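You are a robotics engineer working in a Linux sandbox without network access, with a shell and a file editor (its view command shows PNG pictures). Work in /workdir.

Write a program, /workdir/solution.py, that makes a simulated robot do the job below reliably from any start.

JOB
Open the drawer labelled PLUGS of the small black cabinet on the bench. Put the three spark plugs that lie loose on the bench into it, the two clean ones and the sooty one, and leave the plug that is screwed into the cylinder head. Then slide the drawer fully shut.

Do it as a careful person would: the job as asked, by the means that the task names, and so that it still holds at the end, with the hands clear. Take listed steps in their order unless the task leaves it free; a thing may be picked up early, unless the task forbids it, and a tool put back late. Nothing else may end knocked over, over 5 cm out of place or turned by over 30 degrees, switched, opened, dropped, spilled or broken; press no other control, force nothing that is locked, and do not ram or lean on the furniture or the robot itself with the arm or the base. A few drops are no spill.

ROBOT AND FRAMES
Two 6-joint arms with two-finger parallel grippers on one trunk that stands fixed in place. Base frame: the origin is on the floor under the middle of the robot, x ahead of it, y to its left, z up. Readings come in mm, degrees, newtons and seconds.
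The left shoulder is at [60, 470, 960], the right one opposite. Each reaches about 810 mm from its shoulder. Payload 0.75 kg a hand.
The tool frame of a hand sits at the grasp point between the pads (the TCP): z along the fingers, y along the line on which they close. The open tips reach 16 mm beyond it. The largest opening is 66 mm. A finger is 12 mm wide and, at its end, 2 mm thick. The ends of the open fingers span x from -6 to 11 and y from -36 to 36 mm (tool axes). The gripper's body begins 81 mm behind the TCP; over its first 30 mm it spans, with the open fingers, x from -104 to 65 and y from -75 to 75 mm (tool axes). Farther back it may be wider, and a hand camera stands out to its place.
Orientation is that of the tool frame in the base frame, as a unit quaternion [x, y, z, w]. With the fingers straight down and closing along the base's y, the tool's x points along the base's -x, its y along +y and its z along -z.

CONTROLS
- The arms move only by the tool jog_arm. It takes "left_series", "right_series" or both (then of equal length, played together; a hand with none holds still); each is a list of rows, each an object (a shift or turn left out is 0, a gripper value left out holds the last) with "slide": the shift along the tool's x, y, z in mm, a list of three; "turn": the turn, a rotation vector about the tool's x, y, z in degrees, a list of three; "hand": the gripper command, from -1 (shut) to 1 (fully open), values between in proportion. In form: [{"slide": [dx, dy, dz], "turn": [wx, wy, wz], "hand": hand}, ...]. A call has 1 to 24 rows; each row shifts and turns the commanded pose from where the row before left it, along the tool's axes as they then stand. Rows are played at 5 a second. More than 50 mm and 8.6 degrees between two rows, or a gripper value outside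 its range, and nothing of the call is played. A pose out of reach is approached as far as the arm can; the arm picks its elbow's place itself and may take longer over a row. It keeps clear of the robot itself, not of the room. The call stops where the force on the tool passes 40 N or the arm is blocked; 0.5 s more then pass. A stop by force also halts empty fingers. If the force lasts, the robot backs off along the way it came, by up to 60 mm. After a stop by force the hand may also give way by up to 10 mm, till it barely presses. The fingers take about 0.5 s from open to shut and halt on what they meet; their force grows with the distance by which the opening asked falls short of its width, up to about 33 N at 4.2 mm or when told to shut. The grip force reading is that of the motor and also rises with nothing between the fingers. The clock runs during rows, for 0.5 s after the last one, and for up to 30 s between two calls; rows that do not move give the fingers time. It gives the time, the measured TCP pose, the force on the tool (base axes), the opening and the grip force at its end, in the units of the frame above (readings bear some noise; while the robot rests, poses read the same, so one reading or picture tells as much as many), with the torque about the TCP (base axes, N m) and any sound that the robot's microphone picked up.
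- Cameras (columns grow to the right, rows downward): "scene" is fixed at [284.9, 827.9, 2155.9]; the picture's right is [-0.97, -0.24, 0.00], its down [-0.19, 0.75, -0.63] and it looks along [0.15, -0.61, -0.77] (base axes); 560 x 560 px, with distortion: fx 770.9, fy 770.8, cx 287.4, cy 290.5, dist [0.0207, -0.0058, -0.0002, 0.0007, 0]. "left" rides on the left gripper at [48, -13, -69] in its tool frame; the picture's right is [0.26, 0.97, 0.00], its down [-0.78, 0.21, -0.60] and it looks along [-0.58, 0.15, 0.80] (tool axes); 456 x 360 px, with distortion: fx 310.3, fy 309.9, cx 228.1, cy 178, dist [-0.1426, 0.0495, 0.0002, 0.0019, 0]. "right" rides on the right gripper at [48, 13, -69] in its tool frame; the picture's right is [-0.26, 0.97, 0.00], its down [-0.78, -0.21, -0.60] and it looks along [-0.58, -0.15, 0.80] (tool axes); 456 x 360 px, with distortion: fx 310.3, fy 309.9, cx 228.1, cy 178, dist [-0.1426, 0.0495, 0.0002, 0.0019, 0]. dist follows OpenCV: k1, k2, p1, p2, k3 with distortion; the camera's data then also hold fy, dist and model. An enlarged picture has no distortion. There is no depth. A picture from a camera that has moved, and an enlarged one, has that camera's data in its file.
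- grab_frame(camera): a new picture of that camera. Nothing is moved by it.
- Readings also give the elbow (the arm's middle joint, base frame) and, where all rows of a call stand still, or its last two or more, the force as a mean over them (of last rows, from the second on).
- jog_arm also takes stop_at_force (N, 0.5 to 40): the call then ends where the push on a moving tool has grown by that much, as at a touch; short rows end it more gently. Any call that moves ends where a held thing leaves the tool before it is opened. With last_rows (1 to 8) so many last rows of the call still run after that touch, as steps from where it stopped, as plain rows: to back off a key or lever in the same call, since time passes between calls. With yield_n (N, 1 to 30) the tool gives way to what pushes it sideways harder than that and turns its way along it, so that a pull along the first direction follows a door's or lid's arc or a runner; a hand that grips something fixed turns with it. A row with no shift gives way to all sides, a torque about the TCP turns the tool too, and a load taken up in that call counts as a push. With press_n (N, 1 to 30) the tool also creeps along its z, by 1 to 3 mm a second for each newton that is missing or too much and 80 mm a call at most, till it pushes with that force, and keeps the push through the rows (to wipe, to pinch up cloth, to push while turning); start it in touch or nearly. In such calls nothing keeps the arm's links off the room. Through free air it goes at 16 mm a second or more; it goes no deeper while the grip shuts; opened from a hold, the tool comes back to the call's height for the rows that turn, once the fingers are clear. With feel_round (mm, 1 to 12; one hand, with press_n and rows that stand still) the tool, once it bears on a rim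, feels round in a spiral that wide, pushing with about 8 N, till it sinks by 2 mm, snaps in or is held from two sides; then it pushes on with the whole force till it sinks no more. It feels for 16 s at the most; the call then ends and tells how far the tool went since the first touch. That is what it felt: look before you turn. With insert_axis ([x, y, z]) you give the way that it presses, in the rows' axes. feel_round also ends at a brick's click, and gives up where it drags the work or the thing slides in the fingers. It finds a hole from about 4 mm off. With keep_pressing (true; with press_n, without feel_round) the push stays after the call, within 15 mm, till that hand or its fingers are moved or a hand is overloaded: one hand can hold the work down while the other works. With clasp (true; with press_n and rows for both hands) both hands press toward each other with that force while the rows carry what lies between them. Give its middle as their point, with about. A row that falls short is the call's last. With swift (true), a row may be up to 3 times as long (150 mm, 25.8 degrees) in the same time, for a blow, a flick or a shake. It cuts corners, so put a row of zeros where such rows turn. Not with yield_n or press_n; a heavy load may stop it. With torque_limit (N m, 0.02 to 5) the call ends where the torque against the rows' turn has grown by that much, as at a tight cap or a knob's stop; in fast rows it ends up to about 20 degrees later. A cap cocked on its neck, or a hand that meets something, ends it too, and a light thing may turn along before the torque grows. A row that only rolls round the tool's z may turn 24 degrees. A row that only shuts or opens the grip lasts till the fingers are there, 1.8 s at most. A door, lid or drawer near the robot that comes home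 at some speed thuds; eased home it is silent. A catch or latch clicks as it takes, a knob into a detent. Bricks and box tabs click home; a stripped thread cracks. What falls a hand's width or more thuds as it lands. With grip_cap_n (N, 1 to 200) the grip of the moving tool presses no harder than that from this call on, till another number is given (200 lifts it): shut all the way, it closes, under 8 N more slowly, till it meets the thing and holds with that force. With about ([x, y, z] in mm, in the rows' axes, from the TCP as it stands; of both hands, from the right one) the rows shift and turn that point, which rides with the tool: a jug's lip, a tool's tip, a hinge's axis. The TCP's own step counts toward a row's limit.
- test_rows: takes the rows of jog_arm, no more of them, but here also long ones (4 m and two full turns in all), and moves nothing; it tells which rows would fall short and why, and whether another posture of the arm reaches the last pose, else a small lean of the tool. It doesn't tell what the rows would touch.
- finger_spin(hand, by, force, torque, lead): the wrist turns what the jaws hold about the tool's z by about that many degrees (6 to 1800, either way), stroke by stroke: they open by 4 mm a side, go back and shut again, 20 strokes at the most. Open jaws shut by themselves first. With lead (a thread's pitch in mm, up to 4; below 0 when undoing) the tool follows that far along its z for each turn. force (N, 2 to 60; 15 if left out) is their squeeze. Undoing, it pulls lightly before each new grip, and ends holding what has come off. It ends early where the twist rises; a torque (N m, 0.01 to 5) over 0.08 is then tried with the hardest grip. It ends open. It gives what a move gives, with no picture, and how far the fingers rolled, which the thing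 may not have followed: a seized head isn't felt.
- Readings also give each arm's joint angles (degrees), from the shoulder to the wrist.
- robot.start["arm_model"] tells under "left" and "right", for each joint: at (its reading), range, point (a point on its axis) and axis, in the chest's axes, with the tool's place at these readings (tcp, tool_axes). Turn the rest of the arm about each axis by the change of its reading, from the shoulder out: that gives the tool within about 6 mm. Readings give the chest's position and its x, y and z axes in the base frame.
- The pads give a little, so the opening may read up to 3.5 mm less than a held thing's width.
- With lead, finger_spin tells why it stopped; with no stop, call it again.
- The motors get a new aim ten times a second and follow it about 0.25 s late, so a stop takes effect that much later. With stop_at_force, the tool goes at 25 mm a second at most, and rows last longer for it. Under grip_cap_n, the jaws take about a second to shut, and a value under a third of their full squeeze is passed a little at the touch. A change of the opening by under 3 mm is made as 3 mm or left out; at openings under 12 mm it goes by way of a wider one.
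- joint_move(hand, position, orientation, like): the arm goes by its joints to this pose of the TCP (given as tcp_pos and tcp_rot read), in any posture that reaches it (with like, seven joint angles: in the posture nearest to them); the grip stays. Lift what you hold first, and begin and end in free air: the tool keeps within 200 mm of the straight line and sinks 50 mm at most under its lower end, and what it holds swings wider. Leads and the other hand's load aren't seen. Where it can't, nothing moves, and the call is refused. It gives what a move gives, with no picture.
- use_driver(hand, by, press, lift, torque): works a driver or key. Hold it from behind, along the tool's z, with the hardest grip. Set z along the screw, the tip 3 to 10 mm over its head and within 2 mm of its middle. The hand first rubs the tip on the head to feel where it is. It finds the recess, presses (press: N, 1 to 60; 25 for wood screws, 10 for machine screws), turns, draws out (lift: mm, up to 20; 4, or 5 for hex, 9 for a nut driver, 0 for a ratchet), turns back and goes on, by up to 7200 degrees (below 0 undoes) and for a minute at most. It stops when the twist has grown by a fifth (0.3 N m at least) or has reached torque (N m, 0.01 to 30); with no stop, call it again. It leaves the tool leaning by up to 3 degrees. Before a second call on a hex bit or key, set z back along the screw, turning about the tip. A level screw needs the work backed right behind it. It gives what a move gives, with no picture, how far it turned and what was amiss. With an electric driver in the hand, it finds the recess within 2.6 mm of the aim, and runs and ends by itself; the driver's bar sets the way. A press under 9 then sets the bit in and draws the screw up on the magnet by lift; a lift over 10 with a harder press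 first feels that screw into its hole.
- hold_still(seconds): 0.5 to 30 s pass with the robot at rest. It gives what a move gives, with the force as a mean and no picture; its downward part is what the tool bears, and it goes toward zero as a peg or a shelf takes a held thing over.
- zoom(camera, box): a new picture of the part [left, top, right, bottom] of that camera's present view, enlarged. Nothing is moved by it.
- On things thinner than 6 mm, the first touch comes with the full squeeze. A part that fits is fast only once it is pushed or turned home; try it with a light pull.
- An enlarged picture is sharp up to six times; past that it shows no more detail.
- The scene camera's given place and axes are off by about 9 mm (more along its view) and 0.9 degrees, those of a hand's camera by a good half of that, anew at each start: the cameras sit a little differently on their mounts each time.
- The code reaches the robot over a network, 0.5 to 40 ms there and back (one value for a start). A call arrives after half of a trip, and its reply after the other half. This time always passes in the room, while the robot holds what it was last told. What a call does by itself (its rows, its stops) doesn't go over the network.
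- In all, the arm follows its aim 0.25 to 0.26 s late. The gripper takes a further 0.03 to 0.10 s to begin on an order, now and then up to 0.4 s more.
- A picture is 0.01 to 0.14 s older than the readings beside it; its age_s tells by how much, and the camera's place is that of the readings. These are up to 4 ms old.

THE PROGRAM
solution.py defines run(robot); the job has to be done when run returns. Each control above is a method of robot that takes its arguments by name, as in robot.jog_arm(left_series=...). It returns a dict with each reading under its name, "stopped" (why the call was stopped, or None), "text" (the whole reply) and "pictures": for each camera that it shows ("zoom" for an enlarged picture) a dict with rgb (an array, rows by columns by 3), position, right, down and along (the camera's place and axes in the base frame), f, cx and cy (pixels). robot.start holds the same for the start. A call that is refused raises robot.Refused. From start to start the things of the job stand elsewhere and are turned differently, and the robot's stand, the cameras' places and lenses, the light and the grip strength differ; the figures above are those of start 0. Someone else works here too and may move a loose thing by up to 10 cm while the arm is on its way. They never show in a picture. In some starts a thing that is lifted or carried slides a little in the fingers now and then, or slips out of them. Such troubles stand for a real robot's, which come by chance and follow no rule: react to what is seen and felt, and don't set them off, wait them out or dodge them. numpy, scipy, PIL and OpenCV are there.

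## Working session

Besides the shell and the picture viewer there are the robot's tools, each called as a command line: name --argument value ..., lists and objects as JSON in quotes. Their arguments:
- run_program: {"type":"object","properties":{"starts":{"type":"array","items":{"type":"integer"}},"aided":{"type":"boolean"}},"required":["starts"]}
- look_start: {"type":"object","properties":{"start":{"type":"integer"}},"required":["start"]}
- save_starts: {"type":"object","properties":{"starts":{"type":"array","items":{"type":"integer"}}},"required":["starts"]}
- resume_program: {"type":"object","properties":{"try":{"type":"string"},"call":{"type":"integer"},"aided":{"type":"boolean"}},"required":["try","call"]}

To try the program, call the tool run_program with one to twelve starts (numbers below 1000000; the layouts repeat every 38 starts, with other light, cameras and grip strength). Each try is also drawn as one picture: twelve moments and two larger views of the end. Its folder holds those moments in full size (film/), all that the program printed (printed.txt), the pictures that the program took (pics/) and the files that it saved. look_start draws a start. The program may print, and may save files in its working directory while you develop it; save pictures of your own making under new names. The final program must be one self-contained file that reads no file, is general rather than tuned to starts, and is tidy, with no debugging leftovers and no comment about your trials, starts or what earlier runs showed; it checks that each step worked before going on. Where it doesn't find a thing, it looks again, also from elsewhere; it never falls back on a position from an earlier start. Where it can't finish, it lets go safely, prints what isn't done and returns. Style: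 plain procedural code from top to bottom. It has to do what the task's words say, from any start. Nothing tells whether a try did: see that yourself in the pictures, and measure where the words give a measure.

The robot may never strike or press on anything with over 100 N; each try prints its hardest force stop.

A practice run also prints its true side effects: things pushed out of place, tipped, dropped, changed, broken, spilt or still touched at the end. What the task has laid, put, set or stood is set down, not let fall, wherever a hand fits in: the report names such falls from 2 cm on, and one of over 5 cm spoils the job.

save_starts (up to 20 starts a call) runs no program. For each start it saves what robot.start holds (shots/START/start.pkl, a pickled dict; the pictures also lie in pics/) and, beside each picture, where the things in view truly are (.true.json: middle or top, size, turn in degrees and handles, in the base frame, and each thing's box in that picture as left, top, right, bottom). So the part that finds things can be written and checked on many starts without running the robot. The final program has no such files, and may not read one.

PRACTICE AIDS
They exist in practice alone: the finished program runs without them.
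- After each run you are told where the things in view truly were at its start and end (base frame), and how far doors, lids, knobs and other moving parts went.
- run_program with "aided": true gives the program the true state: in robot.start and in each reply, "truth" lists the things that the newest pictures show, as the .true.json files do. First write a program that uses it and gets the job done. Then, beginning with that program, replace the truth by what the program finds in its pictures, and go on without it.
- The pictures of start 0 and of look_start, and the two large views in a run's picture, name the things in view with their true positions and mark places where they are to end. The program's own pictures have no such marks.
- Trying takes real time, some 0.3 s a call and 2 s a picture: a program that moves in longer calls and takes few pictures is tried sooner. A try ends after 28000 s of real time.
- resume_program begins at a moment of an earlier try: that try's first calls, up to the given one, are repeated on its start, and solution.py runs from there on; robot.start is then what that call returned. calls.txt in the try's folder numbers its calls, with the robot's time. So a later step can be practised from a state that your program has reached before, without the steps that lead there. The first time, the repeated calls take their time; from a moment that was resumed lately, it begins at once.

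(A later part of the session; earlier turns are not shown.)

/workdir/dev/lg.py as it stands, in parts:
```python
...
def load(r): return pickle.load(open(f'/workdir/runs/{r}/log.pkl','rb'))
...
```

run_program --starts '[100,101,102,103,104,105,106,107,108,109,110,111]'

```text
start 100: the program ran to its end; ended at 491 s after 216 calls; force stops 0; side effects: none; picture: runs/028_start100/film.png
truly, at the start (base frame, mm): plugs drawer middle [645.0, -134.0, 1073.0], slid to 0.0 (shut 0.0, open 121.0); spark plug middle [506.0, -314.0, 930.0], turned 72.0 degrees; sooty spark plug middle [522.0, 161.0, 930.0], turned -162.0 degrees; spark plug middle [568.0, -27.0, 930.0], turned -151.0 degrees; nuts drawer middle [645.0, -346.0, 1073.0], slid to 0.0 (shut 0.0, open 121.0); needles drawer middle [645.0, -345.0, 1009.0], slid to 0.0 (shut 0.0, open 121.0); fuses drawer middle [645.0, -240.0, 1073.0], slid to 0.0 (shut 0.0, open 121.0); gaskets drawer middle [645.0, -345.0, 945.0], slid to 0.0 (shut 0.0, open 121.0); nut middle [716.0, -361.0, 1067.0], turned -91.0 degrees; clips drawer middle [645.0, -239.0, 1009.0], slid to 0.0 (shut 0.0, open 121.0); nut middle [716.0, -330.0, 1067.0], turned -90.0 degrees
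truly, at the end (base frame, mm): plugs drawer middle [651.0, -134.0, 1073.0], slid to 0.0 (shut 0.0, open 121.0); sooty spark plug middle [634.0, -115.0, 1072.0], turned -163.0 degrees; nuts drawer middle [649.0, -346.0, 1073.0], slid to 0.0 (shut 0.0, open 121.0); needles drawer middle [649.0, -346.0, 1009.0], slid to 0.0 (shut 0.0, open 121.0); fuses drawer middle [650.0, -240.0, 1073.0], slid to 0.0 (shut 0.0, open 121.0); gaskets drawer middle [649.0, -346.0, 945.0], slid to 0.0 (shut 0.0, open 121.0); nut middle [720.0, -363.0, 1067.0], turned -91.0 degrees; clips drawer middle [650.0, -240.0, 1009.0], slid to 0.0 (shut 0.0, open 121.0); nut middle [720.0, -331.0, 1067.0], turned -90.0 degrees
truly, parts that move: plugs drawer slides from 0 (shut) to 121 (open) mm: 0 at the start, 0 to 118.5 on the way, 0 at the end; nuts drawer slides from 0 (shut) to 121 (open) mm: 0 at the start, 0 to 0 on the way, 0 at the end; needles drawer slides from 0 (shut) to 121 (open) mm: 0 at the start, 0 to 0 on the way, 0 at the end; fuses drawer slides from 0 (shut) to 121 (open) mm: 0 at the start, 0 to 0 on the way, 0 at the end; gaskets drawer slides from 0 (shut) to 121 (open) mm: 0 at the start, 0 to 0 on the way, 0 at the end; clips drawer slides from 0 (shut) to 121 (open) mm: 0 at the start, 0 to 0 on the way, 0 at the end; springs drawer slides from 0 (shut) to 121 (open) mm: 0 at the start, 0 to 0 on the way, 0 at the end; jets drawer slides from 0 (shut) to 121 (open) mm: 0 at the start, 0 to 0 on the way, 0 at the end

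start 101: the program ran to its end; ended at 474 s after 209 calls; force stops 0; side effects: none; picture: runs/028_start101/film.png
truly, at the start (base frame, mm): plugs drawer middle [645.0, 116.0, 1073.0], slid to 0.0 (shut 0.0, open 121.0); spark plug middle [652.0, -209.0, 930.0], turned -85.0 degrees; sooty spark plug middle [616.0, 341.0, 930.0], turned -105.0 degrees; spark plug middle [496.0, 203.0, 930.0], turned -77.0 degrees
truly, at the end (base frame, mm): plugs drawer middle [651.0, 117.0, 1073.0], slid to -0.0 (shut 0.0, open 121.0); spark plug middle [675.0, 119.0, 1072.0], turned 111.0 degrees; sooty spark plug middle [607.0, 108.0, 1072.0], turned -71.0 degrees
truly, parts that move: plugs drawer slides from 0 (shut) to 121 (open) mm: 0 at the start, 0 to 119.9 on the way, -0 at the end; nuts drawer slides from 0 (shut) to 121 (open) mm: 0 at the start, 0 to 0 on the way, 0 at the end; needles drawer slides from 0 (shut) to 121 (open) mm: 0 at the start, 0 to 0 on the way, 0 at the end; fuses drawer slides from 0 (shut) to 121 (open) mm: 0 at the start, 0 to 0 on the way, 0 at the end; gaskets drawer slides from 0 (shut) to 121 (open) mm: 0 at the start, 0 to 0 on the way, 0 at the end; clips drawer slides from 0 (shut) to 121 (open) mm: -0 at the start, -0 to -0 on the way, 0 at the end; floats drawer slides from 0 (shut) to 121 (open) mm: 0 at the start, 0 to 0 on the way, 0 at the end; springs drawer slides from 0 (shut) to 121 (open) mm: 0 at the start, 0 to 0 on the way, 0 at the end

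start 102: the program ran to its end; ended at 697 s after 296 calls; force stops 0; side effects: none; picture: runs/028_start102/film.png
truly, at the start (base frame, mm): plugs drawer middle [645.0, -84.0, 1073.0], slid to 0.0 (shut 0.0, open 121.0); spark plug middle [571.0, -425.0, 930.0], turned -18.0 degrees; sooty spark plug middle [493.0, 264.0, 930.0], turned 117.0 degrees; spark plug middle [650.0, 85.0, 930.0], turned 57.0 degrees; nuts drawer middle [645.0, -296.0, 1073.0], slid to 0.0 (shut 0.0, open 121.0); needles drawer middle [645.0, -295.0, 1009.0], slid to 0.0 (shut 0.0, open 121.0); nut middle [687.0, -280.0, 1067.0], turned -91.0 degrees; gaskets drawer middle [645.0, -295.0, 945.0], slid to 0.0 (shut 0.0, open 121.0); additive bottle cap middle [740.0, -530.0, 1129.0], turned -90.0 degrees; fuses drawer middle [645.0, -190.0, 1073.0], slid to 0.0 (shut 0.0, open 121.0); screwdriver middle [690.0, 426.0, 931.0], turned -90.0 degrees
truly, at the end (base frame, mm): plugs drawer middle [648.0, -83.0, 1073.0], slid to -0.0 (shut 0.0, open 121.0); spark plug middle [669.0, -111.0, 1072.0], turned 20.0 degrees; nuts drawer middle [647.0, -295.0, 1073.0], slid to 0.0 (shut 0.0, open 121.0); needles drawer middle [647.0, -295.0, 1009.0], slid to 0.0 (shut 0.0, open 121.0); nut middle [689.0, -280.0, 1067.0], turned -91.0 degrees; gaskets drawer middle [647.0, -295.0, 945.0], slid to 0.0 (shut 0.0, open 121.0); additive bottle cap middle [740.0, -530.0, 1129.0], turned -90.0 degrees
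truly, parts that move: plugs drawer slides from 0 (shut) to 121 (open) mm: 0 at the start, 0 to 114.3 on the way, -0 at the end; nuts drawer slides from 0 (shut) to 121 (open) mm: 0 at the start, 0 to 0 on the way, 0 at the end; needles drawer slides from 0 (shut) to 121 (open) mm: 0 at the start, 0 to 0 on the way, 0 at the end; gaskets drawer slides from 0 (shut) to 121 (open) mm: 0 at the start, 0 to 0 on the way, 0 at the end; fuses drawer slides from 0 (shut) to 121 (open) mm: 0 at the start, 0 to 0 on the way, 0 at the end; clips drawer slides from 0 (shut) to 121 (open) mm: 0 at the start, 0 to 0 on the way, 0 at the end; springs drawer slides from 0 (shut) to 121 (open) mm: 0 at the start, 0 to 0 on the way, 0 at the end; floats drawer slides from 0 (shut) to 121 (open) mm: 0 at the start, 0 to 0 on the way, 0 at the end
A step failed: a plug is not where it was
A step failed: the right arm stopped in row 6 (right hand): the held thing left the tool; the commanded pose is now the measured one

start 103: the program ran to its end; ended at 533 s after 215 calls; force stops 0; side effects: none; picture: runs/028_start103/film.png
truly, at the start (base frame, mm): plugs drawer middle [645.0, -84.0, 1073.0], slid to 0.0 (shut 0.0, open 121.0); spark plug middle [539.0, -420.0, 930.0], turned -134.0 degrees; sooty spark plug middle [594.0, 276.0, 930.0], turned 125.0 degrees; spark plug middle [454.0, 79.0, 930.0], turned -99.0 degrees; nuts drawer middle [645.0, -296.0, 1073.0], slid to 0.0 (shut 0.0, open 121.0); needles drawer middle [645.0, -295.0, 1009.0], slid to 0.0 (shut 0.0, open 121.0); gaskets drawer middle [645.0, -295.0, 945.0], slid to 0.0 (shut 0.0, open 121.0); additive bottle cap middle [740.0, -530.0, 1129.0], turned -90.0 degrees; screwdriver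 middle [690.0, 426.0, 931.0], turned -90.0 degrees
truly, at the end (base frame, mm): plugs drawer middle [650.0, -83.0, 1073.0], slid to -0.0 (shut 0.0, open 121.0); sooty spark plug middle [634.0, -58.0, 1072.0], turned 19.0 degrees; nuts drawer middle [647.0, -295.0, 1073.0], slid to 0.0 (shut 0.0, open 121.0); needles drawer middle [647.0, -295.0, 1009.0], slid to 0.0 (shut 0.0, open 121.0); gaskets drawer middle [647.0, -295.0, 945.0], slid to 0.0 (shut 0.0, open 121.0); additive bottle cap middle [740.0, -530.0, 1129.0], turned -90.0 degrees
truly, parts that move: plugs drawer slides from 0 (shut) to 121 (open) mm: 0 at the start, 0 to 117.7 on the way, -0 at the end; nuts drawer slides from 0 (shut) to 121 (open) mm: 0 at the start, 0 to 0 on the way, 0 at the end; needles drawer slides from 0 (shut) to 121 (open) mm: 0 at the start, 0 to 0 on the way, 0 at the end; gaskets drawer slides from 0 (shut) to 121 (open) mm: 0 at the start, 0 to 0 on the way, 0 at the end; fuses drawer slides from 0 (shut) to 121 (open) mm: 0 at the start, 0 to 0 on the way, 0 at the end; springs drawer slides from 0 (shut) to 121 (open) mm: 0 at the start, 0 to 0 on the way, 0 at the end; jets drawer slides from 0 (shut) to 121 (open) mm: 0 at the start, 0 to 0 on the way, 0 at the end; clips drawer slides from 0 (shut) to 121 (open) mm: 0 at the start, 0 to 0 on the way, 0 at the end

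start 104: the program ran to its end; ended at 470 s after 194 calls; force stops 0; side effects: none; picture: runs/028_start104/film.png
truly, at the start (base frame, mm): plugs drawer middle [645.0, 116.0, 1073.0], slid to 0.0 (shut 0.0, open 121.0); spark plug middle [572.0, -220.0, 930.0], turned 144.0 degrees; sooty spark plug middle [504.0, 403.0, 930.0], turned 130.0 degrees; spark plug middle [633.0, 336.0, 930.0], turned 50.0 degrees
truly, at the end (base frame, mm): plugs drawer middle [653.0, 115.0, 1073.0], slid to 0.0 (shut 0.0, open 121.0); spark plug middle [677.0, 117.0, 1072.0], turned 120.0 degrees
truly, parts that move: plugs drawer slides from 0 (shut) to 121 (open) mm: 0 at the start, 0 to 119.7 on the way, 0 at the end; nuts drawer slides from 0 (shut) to 121 (open) mm: -0 at the start, -0 to -0 on the way, 0 at the end; needles drawer slides from 0 (shut) to 121 (open) mm: 0 at the start, 0 to 0 on the way, 0 at the end; fuses drawer slides from 0 (shut) to 121 (open) mm: 0 at the start, 0 to 0 on the way, 0 at the end; gaskets drawer slides from 0 (shut) to 121 (open) mm: 0 at the start, 0 to 0 on the way, 0 at the end; clips drawer slides from 0 (shut) to 121 (open) mm: 0 at the start, 0 to 0 on the way, 0 at the end; floats drawer slides from 0 (shut) to 121 (open) mm: 0 at the start, 0 to 0 on the way, 0 at the end; springs drawer slides from 0 (shut) to 121 (open) mm: 0 at the start, 0 to 0 on the way, 0 at the end

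start 105: the program ran to its end; ended at 406 s after 182 calls; force stops 0; side effects: none; picture: runs/028_start105/film.png
truly, at the start (base frame, mm): plugs drawer middle [645.0, -34.0, 1073.0], slid to 0.0 (shut 0.0, open 121.0); spark plug middle [464.0, -326.0, 930.0], turned -11.0 degrees; sooty spark plug middle [568.0, 90.0, 930.0], turned -58.0 degrees; spark plug middle [479.0, 86.0, 930.0], turned -107.0 degrees; nuts drawer middle [645.0, -246.0, 1073.0], slid to 0.0 (shut 0.0, open 121.0); needles drawer middle [645.0, -245.0, 1009.0], slid to 0.0 (shut 0.0, open 121.0); additive bottle cap middle [740.0, -480.0, 1129.0], turned -90.0 degrees
truly, at the end (base frame, mm): plugs drawer middle [648.0, -33.0, 1073.0], slid to 0.0 (shut 0.0, open 121.0); spark plug middle [650.0, -54.0, 1072.0], turned -39.0 degrees; nuts drawer middle [646.0, -245.0, 1073.0], slid to 0.0 (shut 0.0, open 121.0); needles drawer middle [646.0, -245.0, 1009.0], slid to 0.0 (shut 0.0, open 121.0); additive bottle cap middle [740.0, -480.0, 1129.0], turned -90.0 degrees
truly, parts that move: plugs drawer slides from 0 (shut) to 121 (open) mm: 0 at the start, 0 to 116.3 on the way, 0 at the end; nuts drawer slides from 0 (shut) to 121 (open) mm: 0 at the start, 0 to 0 on the way, 0 at the end; needles drawer slides from 0 (shut) to 121 (open) mm: 0 at the start, 0 to 0 on the way, 0 at the end; fuses drawer slides from 0 (shut) to 121 (open) mm: 0 at the start, 0 to 0 on the way, 0 at the end; clips drawer slides from 0 (shut) to 121 (open) mm: 0 at the start, 0 to 0 on the way, 0 at the end; springs drawer slides from 0 (shut) to 121 (open) mm: 0 at the start, 0 to 0 on the way, 0 at the end; floats drawer slides from 0 (shut) to 121 (open) mm: 0 at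 the start, 0 to 0 on the way, 0 at the end; gaskets drawer slides from 0 (shut) to 121 (open) mm: 0 at the start, 0 to 0 on the way, 0 at the end

start 106: the program ran to its end; ended at 592 s after 257 calls; force stops 0; side effects: none; picture: runs/028_start106/film.png
truly, at the start (base frame, mm): plugs drawer middle [645.0, -84.0, 1073.0], slid to 0.0 (shut 0.0, open 121.0); spark plug middle [494.0, -277.0, 930.0], turned 140.0 degrees; sooty spark plug middle [603.0, 98.0, 930.0], turned 129.0 degrees; spark plug middle [472.0, 138.0, 930.0], turned 101.0 degrees; nuts drawer middle [645.0, -296.0, 1073.0], slid to -0.0 (shut 0.0, open 121.0); needles drawer middle [645.0, -295.0, 1009.0], slid to 0.0 (shut 0.0, open 121.0); gaskets drawer middle [645.0, -295.0, 945.0], slid to 0.0 (shut 0.0, open 121.0); additive bottle cap middle [740.0, -530.0, 1129.0], turned -90.0 degrees; screwdriver middle [690.0, 426.0, 931.0], turned -90.0 degrees
truly, at the end (base frame, mm): plugs drawer middle [648.0, -83.0, 1073.0], slid to -0.0 (shut 0.0, open 121.0); sooty spark plug middle [641.0, -86.0, 1072.0], turned 0.0 degrees; nuts drawer middle [646.0, -295.0, 1073.0], slid to 0.0 (shut 0.0, open 121.0); needles drawer middle [646.0, -295.0, 1009.0], slid to 0.0 (shut 0.0, open 121.0); gaskets drawer middle [646.0, -295.0, 945.0], slid to 0.0 (shut 0.0, open 121.0); additive bottle cap middle [740.0, -530.0, 1129.0], turned -90.0 degrees
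truly, parts that move: plugs drawer slides from 0 (shut) to 121 (open) mm: 0 at the start, 0 to 116.4 on the way, -0 at the end; nuts drawer slides from 0 (shut) to 121 (open) mm: -0 at the start, -0 to -0 on the way, 0 at the end; needles drawer slides from 0 (shut) to 121 (open) mm: 0 at the start, 0 to 0 on the way, 0 at the end; gaskets drawer slides from 0 (shut) to 121 (open) mm: 0 at the start, 0 to 0 on the way, 0 at the end; fuses drawer slides from 0 (shut) to 121 (open) mm: 0 at the start, 0 to 0 on the way, 0 at the end; clips drawer slides from 0 (shut) to 121 (open) mm: 0 at the start, 0 to 0 on the way, 0 at the end; springs drawer slides from 0 (shut) to 121 (open) mm: 0 at the start, 0 to 0 on the way, 0 at the end; floats drawer slides from 0 (shut) to 121 (open) mm: 0 at the start, 0 to 0 on the way, 0 at the end

start 107: the program ran to its end; ended at 436 s after 193 calls; force stops 0; side effects: none; picture: runs/028_start107/film.png
truly, at the start (base frame, mm): plugs drawer middle [645.0, 116.0, 1073.0], slid to 0.0 (shut 0.0, open 121.0); spark plug middle [484.0, -205.0, 930.0], turned 79.0 degrees; sooty spark plug middle [621.0, 383.0, 930.0], turned 113.0 degrees; spark plug middle [543.0, 235.0, 930.0], turned 121.0 degrees
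truly, at the end (base frame, mm): plugs drawer middle [652.0, 115.0, 1073.0], slid to -0.0 (shut 0.0, open 121.0)
truly, parts that move: plugs drawer slides from 0 (shut) to 121 (open) mm: 0 at the start, 0 to 119.3 on the way, -0 at the end; nuts drawer slides from 0 (shut) to 121 (open) mm: 0 at the start, 0 to 0 on the way, 0 at the end; needles drawer slides from 0 (shut) to 121 (open) mm: 0 at the start, 0 to 0 on the way, 0 at the end; fuses drawer slides from 0 (shut) to 121 (open) mm: 0 at the start, 0 to 0 on the way, 0 at the end; gaskets drawer slides from 0 (shut) to 121 (open) mm: 0 at the start, 0 to 0 on the way, 0 at the end; clips drawer slides from 0 (shut) to 121 (open) mm: 0 at the start, 0 to 0 on the way, 0 at the end; floats drawer slides from 0 (shut) to 121 (open) mm: 0 at the start, 0 to 0 on the way, 0 at the end; springs drawer slides from 0 (shut) to 121 (open) mm: 0 at the start, 0 to 0 on the way, 0 at the end

start 108: the program ran to its end; ended at 442 s after 187 calls; force stops 0; side effects: none; picture: runs/028_start108/film.png
truly, at the start (base frame, mm): plugs drawer middle [645.0, 116.0, 1073.0], slid to 0.0 (shut 0.0, open 121.0); spark plug middle [561.0, -187.0, 930.0], turned -175.0 degrees; sooty spark plug middle [464.0, 423.0, 930.0], turned -153.0 degrees; spark plug middle [656.0, 232.0, 930.0], turned -39.0 degrees
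truly, at the end (base frame, mm): plugs drawer middle [652.0, 116.0, 1073.0], slid to 0.0 (shut 0.0, open 121.0)
truly, parts that move: plugs drawer slides from 0 (shut) to 121 (open) mm: 0 at the start, 0 to 120.2 on the way, 0 at the end; nuts drawer slides from 0 (shut) to 121 (open) mm: 0 at the start, 0 to 0 on the way, 0 at the end; needles drawer slides from 0 (shut) to 121 (open) mm: 0 at the start, 0 to 0 on the way, 0 at the end; fuses drawer slides from 0 (shut) to 121 (open) mm: 0 at the start, 0 to 0 on the way, 0 at the end; gaskets drawer slides from 0 (shut) to 121 (open) mm: 0 at the start, 0 to 0 on the way, 0 at the end; clips drawer slides from 0 (shut) to 121 (open) mm: 0 at the start, 0 to 0 on the way, 0 at the end; floats drawer slides from 0 (shut) to 121 (open) mm: 0 at the start, 0 to 0 on the way, 0 at the end; springs drawer slides from 0 (shut) to 121 (open) mm: 0 at the start, 0 to 0 on the way, 0 at the end

start 109: the program ran to its end; ended at 548 s after 236 calls; force stops 0; side effects: none; picture: runs/028_start109/film.png
truly, at the start (base frame, mm): plugs drawer middle [645.0, 116.0, 1073.0], slid to 0.0 (shut 0.0, open 121.0); spark plug middle [634.0, -228.0, 930.0], turned -32.0 degrees; sooty spark plug middle [658.0, 279.0, 930.0], turned -80.0 degrees; spark plug middle [500.0, 288.0, 930.0], turned 117.0 degrees
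truly, at the end (base frame, mm): plugs drawer middle [652.0, 113.0, 1073.0], slid to 0.0 (shut 0.0, open 121.0); spark plug middle [630.0, 114.0, 1072.0], turned -4.0 degrees
truly, parts that move: plugs drawer slides from 0 (shut) to 121 (open) mm: 0 at the start, 0 to 120.9 on the way, 0 at the end; nuts drawer slides from 0 (shut) to 121 (open) mm: 0 at the start, 0 to 0 on the way, 0 at the end; needles drawer slides from 0 (shut) to 121 (open) mm: 0 at the start, 0 to 0 on the way, 0 at the end; fuses drawer slides from 0 (shut) to 121 (open) mm: 0 at the start, 0 to 0 on the way, 0 at the end; gaskets drawer slides from 0 (shut) to 121 (open) mm: 0 at the start, 0 to 0 on the way, 0 at the end; clips drawer slides from 0 (shut) to 121 (open) mm: 0 at the start, 0 to 0 on the way, 0 at the end; floats drawer slides from 0 (shut) to 121 (open) mm: 0 at the start, 0 to 0 on the way, 0 at the end; springs drawer slides from 0 (shut) to 121 (open) mm: 0 at the start, 0 to 0 on the way, 0 at the end
A step failed: the left arm stopped in row 6 (left hand): the held thing left the tool; the commanded pose is now the measured one

start 110: the program ran to its end; ended at 660 s after 291 calls; force stops 5, the hardest at 40 N; side effects: none; picture: runs/028_start110/film.png
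truly, at the start (base frame, mm): plugs drawer middle [645.0, -84.0, 1073.0], slid to 0.0 (shut 0.0, open 121.0); spark plug middle [554.0, -453.0, 930.0], turned -114.0 degrees; sooty spark plug middle [568.0, 183.0, 930.0], turned 14.0 degrees; spark plug middle [593.0, 257.0, 930.0], turned 22.0 degrees; nuts drawer middle [645.0, -296.0, 1073.0], slid to 0.0 (shut 0.0, open 121.0); needles drawer middle [645.0, -295.0, 1009.0], slid to 0.0 (shut 0.0, open 121.0); gaskets drawer middle [645.0, -295.0, 945.0], slid to 0.0 (shut 0.0, open 121.0); additive bottle cap middle [740.0, -530.0, 1129.0], turned -90.0 degrees; screwdriver middle [690.0, 426.0, 931.0], turned -90.0 degrees
truly, at the end (base frame, mm): plugs drawer middle [650.0, -82.0, 1073.0], slid to 0.0 (shut 0.0, open 121.0); spark plug middle [645.0, -97.0, 1072.0], turned 6.0 degrees; nuts drawer middle [647.0, -294.0, 1073.0], slid to 0.0 (shut 0.0, open 121.0); needles drawer middle [647.0, -294.0, 1009.0], slid to 0.0 (shut 0.0, open 121.0); gaskets drawer middle [647.0, -294.0, 945.0], slid to 0.0 (shut 0.0, open 121.0); additive bottle cap middle [740.0, -530.0, 1129.0], turned -90.0 degrees
truly, parts that move: plugs drawer slides from 0 (shut) to 121 (open) mm: 0 at the start, 0 to 120 on the way, 0 at the end; nuts drawer slides from 0 (shut) to 121 (open) mm: 0 at the start, 0 to 0 on the way, 0 at the end; needles drawer slides from 0 (shut) to 121 (open) mm: 0 at the start, 0 to 0 on the way, 0 at the end; gaskets drawer slides from 0 (shut) to 121 (open) mm: 0 at the start, 0 to 0 on the way, 0 at the end; fuses drawer slides from 0 (shut) to 121 (open) mm: 0 at the start, 0 to 0 on the way, 0 at the end; clips drawer slides from 0 (shut) to 121 (open) mm: 0 at the start, 0 to 0 on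 the way, 0 at the end; springs drawer slides from 0 (shut) to 121 (open) mm: 0 at the start, 0 to 0 on the way, 0 at the end; floats drawer slides from 0 (shut) to 121 (open) mm: 0 at the start, 0 to 0 on the way, 0 at the end
A step failed: the left arm stopped in row 8 (left hand): the held thing left the tool; the commanded pose is now the measured one

start 111: the program ran to its end; ended at 729 s after 283 calls; force stops 0; side effects: spark plug on the floor; picture: runs/028_start111/film.png
truly, at the start (base frame, mm): plugs drawer middle [695.0, -134.0, 1073.0], slid to 0.0 (shut 0.0, open 121.0); spark plug middle [562.0, -332.0, 930.0], turned -140.0 degrees; bench drawers drawer7 top [706.0, -134.0, 1062.0], turned -90.0 degrees; sooty spark plug middle [660.0, 122.0, 930.0], turned -30.0 degrees; spark plug middle [552.0, 13.0, 930.0], turned -68.0 degrees; nuts drawer middle [695.0, -346.0, 1073.0], slid to 0.0 (shut 0.0, open 121.0); needles drawer middle [695.0, -345.0, 1009.0], slid to 0.0 (shut 0.0, open 121.0)
truly, at the end (base frame, mm): plugs drawer middle [703.0, -132.0, 1073.0], slid to 0.0 (shut 0.0, open 121.0); bench drawers drawer7 top [715.0, -132.0, 1062.0], turned -91.0 degrees; sooty spark plug middle [669.0, 52.0, 930.0], turned 43.0 degrees; nuts drawer middle [698.0, -344.0, 1073.0], slid to 0.0 (shut 0.0, open 121.0); needles drawer middle [698.0, -344.0, 1009.0], slid to 0.0 (shut 0.0, open 121.0)
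truly, parts that move: plugs drawer slides from 0 (shut) to 121 (open) mm: 0 at the start, 0 to 120.9 on the way, 0 at the end; nuts drawer slides from 0 (shut) to 121 (open) mm: 0 at the start, 0 to 0 on the way, 0 at the end; needles drawer slides from 0 (shut) to 121 (open) mm: 0 at the start, 0 to 0 on the way, 0 at the end; fuses drawer slides from 0 (shut) to 121 (open) mm: 0 at the start, 0 to 0 on the way, 0 at the end; springs drawer slides from 0 (shut) to 121 (open) mm: 0 at the start, 0 to 0 on the way, 0 at the end; jets drawer slides from 0 (shut) to 121 (open) mm: 0 at the start, 0 to 0 on the way, 0 at the end; floats drawer slides from 0 (shut) to 121 (open) mm: 0 at the start, 0 to 0 on the way, 0 at the end; gaskets drawer slides from 0 (shut) to 121 (open) mm: 0 at the start, 0 to 0 on the way, 0 at the end
A step failed: the left arm stopped in row 8 (left hand): the held thing left the tool; the commanded pose is now the measured one
A step failed: the left arm stopped in row 9 (left hand): the held thing left the tool; the commanded pose is now the measured one
A step failed: the right arm stopped in row 6 (right hand): the held thing left the tool; the commanded pose is now the measured one
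Not done: only 1 of 3 plugs are in the drawer.
```

```bash
cd /workdir; md5sum solution.py dev/main.py; ls runs/028_start111 runs/028_start111/film; cat runs/028_start111/printed.txt; wc -l runs/028_start111/calls.txt; head -5 runs/028_start111/calls.txt | cut -c1-300
```

```text
2b01a76385224232c666d190a49dbb6c  solution.py
2b01a76385224232c666d190a49dbb6c  dev/main.py
runs/028_start111:
calls.txt
film
film.png
pics
printed.txt
solution.py

runs/028_start111/film:
00_0s.png
01_29s.png
02_66s.png
03_97s.png
04_132s.png
05_165s.png
06_222s.png
07_287s.png
08_366s.png
09_458s.png
10_601s.png
11_729s.png
A step failed: the left arm stopped in row 8 (left hand): the held thing left the tool; the commanded pose is now the measured one
A step failed: the left arm stopped in row 9 (left hand): the held thing left the tool; the commanded pose is now the measured one
A step failed: the right arm stopped in row 6 (right hand): the held thing left the tool; the commanded pose is now the measured one
Not done: only 1 of 3 plugs are in the drawer.
283 runs/028_start111/calls.txt
1 3.8 s jog_arm
2 3.8 s grab_frame
3 7.3 s jog_arm
4 12.3 s jog_arm
5 12.3 s grab_frame
```

View /workdir/runs/028_start111/film.png

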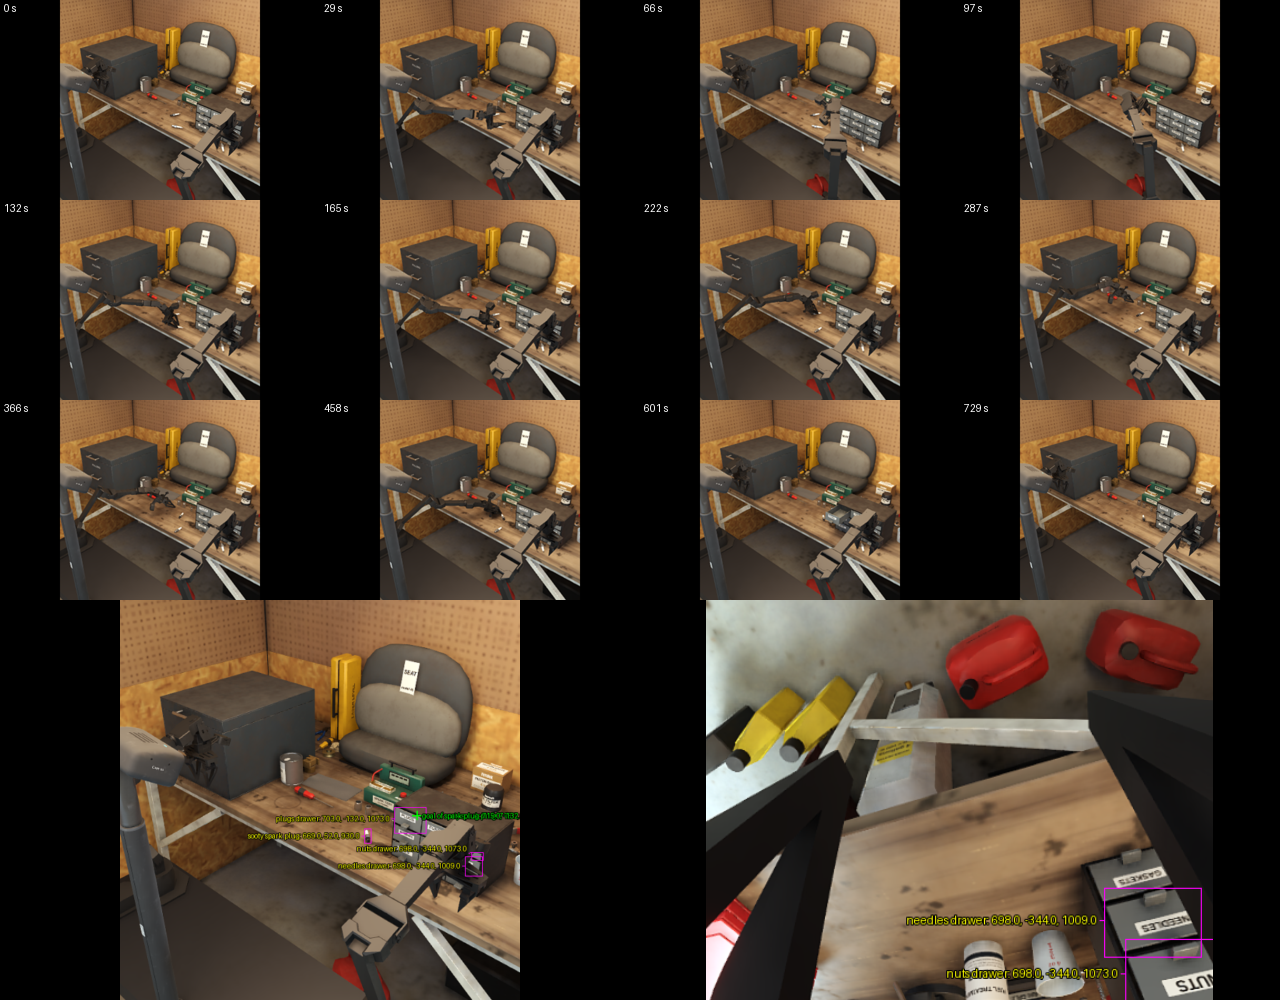

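```bash
cd /workdir; ls runs/028_start100/pics | tail -20; cat dev/harness.py; cat dev/t22.py; cat dev/lib.py
```

```text
168_right.json
168_right.png
171_right.json
171_right.png
176_right.json
176_right.png
194_right.json
194_right.png
196_right.json
196_right.png
199_right.json
199_right.png
201_right.json
201_right.png
207_right.json
207_right.png
224_right.json
224_right.png
253_right.json
253_right.png


# ---- development harness (not part of the final program)
import pickle as _pickle, traceback as _tb, time as _time
_run = run
_S = SimpleNamespace(job=None, views=[], robot=None)
class _Proxy:
    def __init__(self, robot):
        self._r = robot; self.start = robot.start; self.Refused = robot.Refused; self.log = [('start', {}, robot.start)]
    def __getattr__(self, name):
        def call(**kw):
            r = getattr(self._r, name)(**kw)
            self.log.append((name, kw, {k: v for k, v in r.items() if k != 'text'}))
            if r.get('stopped') and 'left the tool' not in r['stopped']: print('[stop@%d %s]' % (len(self.log) - 1, r['stopped'][8:60]))
            return r
        return call
def _wrap(name, before=None, after=None):
    f = globals()[name]
    def g(*a, **k):
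        if before: before(*a, **k)
        r = f(*a, **k)
        if after: after(r, *a, **k)
        return r
    globals()[name] = g
_print = print
def print(*a, **k):
    t = ' '.join(str(x) for x in a)
    if t.startswith('A step failed:'): t = '!%d %s' % (len(_S.robot.log), 'SLIP' if 'left the tool' in t else t[15:75])
    _print(t, **k)
def _keep(tag, job, view): _S.views.append((tag, view, job.cabinet.copy(), job.out, len(_S.robot.log)))
_wrap('make_job', after=lambda job, robot: setattr(_S, 'job', job))
_wrap('plugs_in_view', before=lambda job, view, low, high, h, *a: _keep('drawer' if h > job.cabinet[2] - 80 else 'bench', job, view))
_wrap('still_there', before=lambda view, plug: _keep('standoff', _S.job, view))
_wrap('choose_drawer', after=lambda r, job: print(job.cabinet.round()[:3]))
_wrap('pick_up', before=lambda job, plug, m: print('%d %s' % (len(_S.robot.log), m.arm.name[0]), to_cabinet(job.cabinet, plug.place)[:2].round().astype(int), round(np.degrees(plug.yaw)) % 360, 'c%.0f' % m.cost,
      'IN' if m.goal.final else '%s' % to_cabinet(job.cabinet, m.goal.place)[:2].round().astype(int), end=' '))
_wrap('put_down', after=lambda r, job, arm, goal, *a: print('ok', end=' ' if goal.final else '\n'))
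_wrap('count_inside', after=lambda r, job: print('seen', job.counted))
_wrap('measure_drawer', after=lambda r, job: print('out %.1f' % job.out, (job.cabinet[:2] - job.cabinet_home).round()))
def run(robot):
    np.set_printoptions(suppress=True, linewidth=170, precision=2)
    p = _S.robot = _Proxy(robot)
    try:
        _run(p)
    except Exception:
        _print(_tb.format_exc()[-1200:])
    if type(robot).__name__ == 'Fake': return
    _pickle.dump(p.log, open('log.pkl', 'wb'))
    job = _S.job
    if job:
        views = []
        for tag, v, cab, out, n in _S.views:
            d = dict(vars(v)); d['arm'] = v.arm.name; d['cab'] = cab; d['out'] = out; d['call'] = n - 1
            d['truth'] = [t for t in p.log[n - 1][2].get('truth', []) if t['name'].endswith('spark plug')]
            views.append((tag, d))
        _pickle.dump((views, job.cabinet, {n: vars(a) for n, a in job.arms.items()}), open('views.pkl', 'wb'))
_wrap('plan_rake', after=lambda r, job, plug: print('%d RAKE %s' % (len(_S.robot.log), r[0].name[0]), to_cabinet(job.cabinet, plug.place)[:2].round().astype(int), round(np.degrees(plug.yaw)) % 360, (tool_pose(r[0], r[1][4])[0] - tool_pose(r[0], r[1][1])[0]).round()))
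from lib import *
import glob,os,sys
ims=[]
runs=[os.path.basename(os.path.dirname(p)) for p in sorted(glob.glob('/workdir/runs/%s*/views.pkl'%sys.argv[1]))]

for r in runs:
    job,vs=load_views(r)
    for i,v in enumerate(vs):
        if v.tag!='drawer': continue
        job.cabinet=v.cab; job.out=v.out
        middle = from_cabinet(job.cabinet, label_place(job.cell, job.out) + [62, 0, DRAWER_FLOOR + PLUG_HEIGHT])
        P=plugs_in_view(job, v, middle[:2] - [60, 48], middle[:2] + [75, 48], middle[2], 16)
        print(r,i,sum(t['centre'][2]>1000 for t in v.truth),[round(float(p.score),2) for p in P])
        im=v.rgb.copy()
        for p in P:
            e=project(v,plug_ends(p)).astype(int); cv2.line(im,tuple(e[0]),tuple(e[2]),(0,255,0),1); cv2.circle(im,tuple(e[0]),3,(255,255,0),1)
        c=project(v,middle).astype(int); im=np.pad(im,((120,120),(120,120),(0,0)))[c[1]:c[1]+240,c[0]:c[0]+240]
        ims.append(im)
sheet(ims[:30],6,'a')
import pickle,sys
exec(compile(open('/workdir/dev/main.py').read(),'/workdir/dev/main.py','exec'))
np.set_printoptions(suppress=True,linewidth=170,precision=2)
def sheet(ims,cols,name='a',scale=1):
    ims=[i[:,:,::-1] for i in ims]; ims+= [ims[0]*0]*(-len(ims)%cols)
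    im=np.vstack([np.hstack(ims[i:i+cols]) for i in range(0,len(ims),cols)])
    cv2.imwrite(f'/workdir/tmp/{name}.png',cv2.resize(im,None,fx=scale,fy=scale,interpolation=cv2.INTER_AREA if scale<1 else cv2.INTER_CUBIC))
def plane(v,org,ea,eb,ra,rb,S,tick=10,gamma=.7):
    a,b=np.meshgrid(np.arange(ra[0],ra[1],1/S),np.arange(rb[0],rb[1],1/S))
    px=project(v,np.array(org)+a[...,None]*np.array(ea)+b[...,None]*np.array(eb)).astype(np.float32)
    im=np.uint8(255*(cv2.remap(v.rgb,px[...,0],px[...,1],cv2.INTER_CUBIC)/255.)**gamma)
    ov=im.copy()
    for t in range(-300,300,tick):
        x=int((t-ra[0])*S); y=int((t-rb[0])*S); col=(0,255,0) if t==0 else (0,130,255)
        cv2.line(ov,(x,0),(x,2000),col,1); cv2.line(ov,(0,y),(2000,y),col,1)
    im=cv2.addWeighted(im,.6,ov,.4,0)
    for t in range(-300,300,tick*2):
        cv2.putText(im,str(t),(int((t-ra[0])*S)+2,12),0,.38,(255,255,0)); cv2.putText(im,str(t),(2,int((t-rb[0])*S)-2),0,.38,(255,255,0))
    return im
def fake_job(x,y,out=116.):
    st=pickle.load(open('/workdir/shots/0/start.pkl','rb'))
    job=make_job(SimpleNamespace(start=st)); job.keep_out=CLUTTER_BOX; job.cabinet=np.array([x,y,1092.3,0.]); job.out=out; job.cabinet_home=job.cabinet[:2]
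    return job
def load_views(run):
    vs,cab,arms=pickle.load(open(f'/workdir/runs/{run}/views.pkl','rb'))
    arms={n:SimpleNamespace(**a) for n,a in arms.items()}
    out=[]
    for tag,d in vs:
        v=SimpleNamespace(**d); v.arm=arms[v.arm]; v.tag=tag; out.append(v)
    job=SimpleNamespace(cabinet=cab,arms=arms,cell=(0,0),out=0.,keep_out=CLUTTER_BOX)
    return job,out
```

```bash
cd /workdir; awk '{printf "%s:%s:%s ", $1,$2,substr($4,1,4)}' runs/028_start111/calls.txt | fold -w 220; ls runs/028_start111/pics | grep png | tr '\n' ' '
```

```text
1:3.8:jog_ 2:3.8:grab 3:7.3:jog_ 4:12.3:jog_ 5:12.3:grab 6:17.8:jog_ 7:21.4:jog_ 8:21.4:grab 9:23.8:jog_ 10:23.8:grab 11:29.3:jog_ 12:32.2:jog_ 13:32.2:grab 14:35.3:jog_ 15:35.3:grab 16:38.9:jog_ 17:38.9:grab 18:44.4:jog
_ 19:47.4:jog_ 20:47.4:grab 21:52.9:jog_ 22:55.7:jog_ 23:60.4:jog_ 24:60.4:grab 25:66.3:jog_ 26:71.1:jog_ 27:71.1:grab 28:76.7:jog_ 29:77.4:jog_ 30:77.5:grab 31:82.3:jog_ 32:82.3:grab 33:85.5:jog_ 34:85.6:grab 35:90.6:jo
g_ 36:90.6:grab 37:97.4:jog_ 38:97.4:grab 39:103.2:jog_ 40:103.3:grab 41:114.6:jog_ 42:119.1:jog_ 43:119.1:grab 44:124.1:jog_ 45:129.0:jog_ 46:130.0:jog_ 47:130.0:grab 48:132.3:jog_ 49:133.4:jog_ 50:134.3:jog_ 51:135.2:j
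og_ 52:136.2:jog_ 53:138.7:jog_ 54:140.0:jog_ 55:142.2:jog_ 56:145.7:jog_ 57:147.7:jog_ 58:148.6:jog_ 59:149.7:jog_ 60:151.5:jog_ 61:152.8:jog_ 62:155.8:jog_ 63:165.3:jog_ 64:169.9:jog_ 65:169.9:grab 66:174.3:jog_ 67:178
.5:jog_ 68:178.5:grab 69:181.2:jog_ 70:182.2:jog_ 71:183.9:jog_ 72:185.2:jog_ 73:187.7:jog_ 74:189.2:hold 75:190.6:jog_ 76:191.9:jog_ 77:196.1:jog_ 78:196.1:grab 79:205.6:jog_ 80:205.6:grab 81:209.7:jog_ 82:214.8:jog_ 83
:215.8:jog_ 84:215.8:grab 85:218.5:jog_ 86:220.3:jog_ 87:221.6:jog_ 88:224.7:jog_ 89:226.2:hold 90:227.6:jog_ 91:228.9:jog_ 92:233.1:jog_ 93:233.1:grab 94:243.0:jog_ 95:243.0:grab 96:249.8:jog_ 97:255.2:jog_ 98:256.4:jog
_ 99:257.3:jog_ 100:258.2:jog_ 101:260.8:jog_ 102:261.7:jog_ 103:267.1:jog_ 104:270.4:jog_ 105:271.9:jog_ 106:276.5:jog_ 107:276.5:grab 108:286.7:jog_ 109:286.7:grab 110:293.7:jog_ 111:299.1:jog_ 112:301.8:jog_ 113:302.7
:jog_ 114:308.0:jog_ 115:311.0:jog_ 116:312.5:jog_ 117:316.3:jog_ 118:316.3:grab 119:327.6:jog_ 120:327.6:grab 121:334.7:jog_ 122:340.0:jog_ 123:342.7:jog_ 124:348.1:jog_ 125:350.2:jog_ 126:351.7:jog_ 127:355.5:jog_ 128:
355.5:grab 129:366.4:jog_ 130:366.4:grab 131:373.3:jog_ 132:378.8:jog_ 133:379.5:jog_ 134:381.8:jog_ 135:387.2:jog_ 136:388.9:jog_ 137:390.4:jog_ 138:393.8:jog_ 139:393.8:grab 140:405.1:jog_ 141:405.2:grab 142:411.8:jog_
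 143:417.0:jog_ 144:417.9:jog_ 145:420.6:jog_ 146:421.6:jog_ 147:426.9:jog_ 148:429.0:jog_ 149:430.6:jog_ 150:433.9:jog_ 151:433.9:grab 152:444.5:jog_ 153:444.5:grab 154:451.1:jog_ 155:455.4:jog_ 156:457.9:jog_ 157:463.3
:jog_ 158:465.2:jog_ 159:466.7:jog_ 160:470.1:jog_ 161:470.1:grab 162:479.5:jog_ 163:483.4:jog_ 164:488.7:jog_ 165:490.3:jog_ 166:491.2:jog_ 167:493.5:jog_ 168:494.5:jog_ 169:495.4:jog_ 170:497.7:jog_ 171:498.9:jog_ 172:
500.0:jog_ 173:501.3:jog_ 174:502.7:jog_ 175:505.4:jog_ 176:507.1:jog_ 177:508.9:jog_ 178:510.6:jog_ 179:512.4:jog_ 180:513.9:jog_ 181:515.6:jog_ 182:517.4:jog_ 183:518.3:jog_ 184:519.4:jog_ 185:520.8:jog_ 186:522.3:jog_
 187:523.6:jog_ 188:527.8:jog_ 189:527.8:grab 190:539.8:jog_ 191:539.9:grab 192:544.8:jog_ 193:546.9:jog_ 194:547.9:jog_ 195:547.9:grab 196:550.2:jog_ 197:551.2:jog_ 198:552.1:jog_ 199:553.0:jog_ 200:554.0:jog_ 201:555.6
:jog_ 202:556.9:jog_ 203:559.1:jog_ 204:561.4:jog_ 205:562.9:hold 206:564.2:jog_ 207:569.8:jog_ 208:571.5:jog_ 209:575.0:jog_ 210:575.0:grab 211:576.8:jog_ 212:580.1:jog_ 213:583.9:jog_ 214:583.9:grab 215:588.0:jog_ 216:
592.4:jog_ 217:592.4:grab 218:596.0:jog_ 219:596.0:grab 220:598.2:jog_ 221:598.2:grab 222:601.3:jog_ 223:604.1:jog_ 224:604.1:grab 225:607.5:jog_ 226:611.2:jog_ 227:611.3:grab 228:615.3:jog_ 229:618.8:jog_ 230:618.8:grab
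 231:621.7:jog_ 232:621.7:grab 233:631.9:jog_ 234:631.9:grab 235:637.6:jog_ 236:639.8:jog_ 237:640.7:jog_ 238:640.7:grab 239:643.1:jog_ 240:644.0:jog_ 241:645.5:jog_ 242:646.9:jog_ 243:650.0:jog_ 244:655.3:jog_ 245:657.5
:jog_ 246:660.4:jog_ 247:661.4:jog_ 248:662.9:jog_ 249:664.2:jog_ 250:667.4:jog_ 251:668.7:jog_ 252:672.6:jog_ 253:672.7:grab 254:676.5:jog_ 255:676.5:grab 256:678.2:jog_ 257:683.9:jog_ 258:686.1:jog_ 259:687.0:jog_ 260:
688.7:jog_ 261:689.7:jog_ 262:691.2:jog_ 263:692.5:jog_ 264:693.9:jog_ 265:695.8:jog_ 266:697.6:jog_ 267:699.1:jog_ 268:700.8:jog_ 269:702.6:jog_ 270:704.3:jog_ 271:706.0:jog_ 272:707.8:jog_ 273:709.3:jog_ 274:710.2:jog_
 275:711.4:jog_ 276:712.9:jog_ 277:714.4:jog_ 278:717.0:jog_ 279:718.3:jog_ 280:724.0:jog_ 281:724.7:jog_ 282:724.7:grab 283:729.2:jog_ 000_left.png 000_right.png 000_scene.png 002_right.png 006_left.png 010_left.png 013_left.png 017_left.png 020_left.png 022_left.png 026_left.png 032_right.png 036_right.png 040_right.png 043_right.png 045_right.png 048_right.png 051_right.png 054_right.png 058_left.png 063_left.png 086_left.png 090_left.png 102_left.png 104_left.png 109_left.png 119_left.png 122_left.png 136_left.png 139_left.png 149_left.png 152_left.png 161_left.png 164_left.png 174_left.png 176_left.png 188_left.png 190_left.png 199_left.png 229_right.png 232_right.png 236_right.png 252_left.png 256_right.png 259_left.png 261_left.png 263_left.png 267_right.png 270_left.png 273_right.png 275_right.png 277_right.png 282_right.png 298_right.png 300_right.png 328_right.png 
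```

```bash
cd /workdir/dev; cat > verify.py <<'E'
"""Sheet of the last look into the drawer and of the last picture, for each try of a batch."""
import glob,json,sys,os,cv2,numpy as np
ims=[]
for r in sorted(glob.glob('/workdir/runs/%s_*'%sys.argv[1])):
    js=sorted(glob.glob(r+'/pics/*_[lr]*.json'))
    js=[j for j in js if not j.endswith('true.json')]
    pick=None
    for j in js[::-1]:
        d=json.load(open(j))
        if d['position'][2]>1190 and d['along'][2]<-.6 and d['position'][0]>400: pick=j;break
    im=cv2.imread(pick.replace('.json','.png'))
    cv2.putText(im,os.path.basename(r)+' '+os.path.basename(pick)[:3],(4,16),0,.55,(0,255,255),2)
    ims.append(im)
ims+=[ims[0]*0]*(-len(ims)%4)
cv2.imwrite('/workdir/tmp/a.png',np.vstack([np.hstack(ims[i:i+4]) for i in range(0,len(ims),4)]))
E
cat ../runs/028_start100/pics/224_right.json | head -c 600; python verify.py 028
```

```text
{"position": [452.8, -154.8, 1284.3], "right": [0.929, -0.2834, 0.2381], "down": [-0.3042, -0.9511, 0.0547], "along": [0.2109, -0.1233, -0.9697], "f": 310.3, "cx": 228.1, "cy": 178.0, "fy": 309.9, "dist": [-0.1426, 0.0495, 0.0002, 0.0019, 0], "model": "radial", "age_s": 0.033}
```

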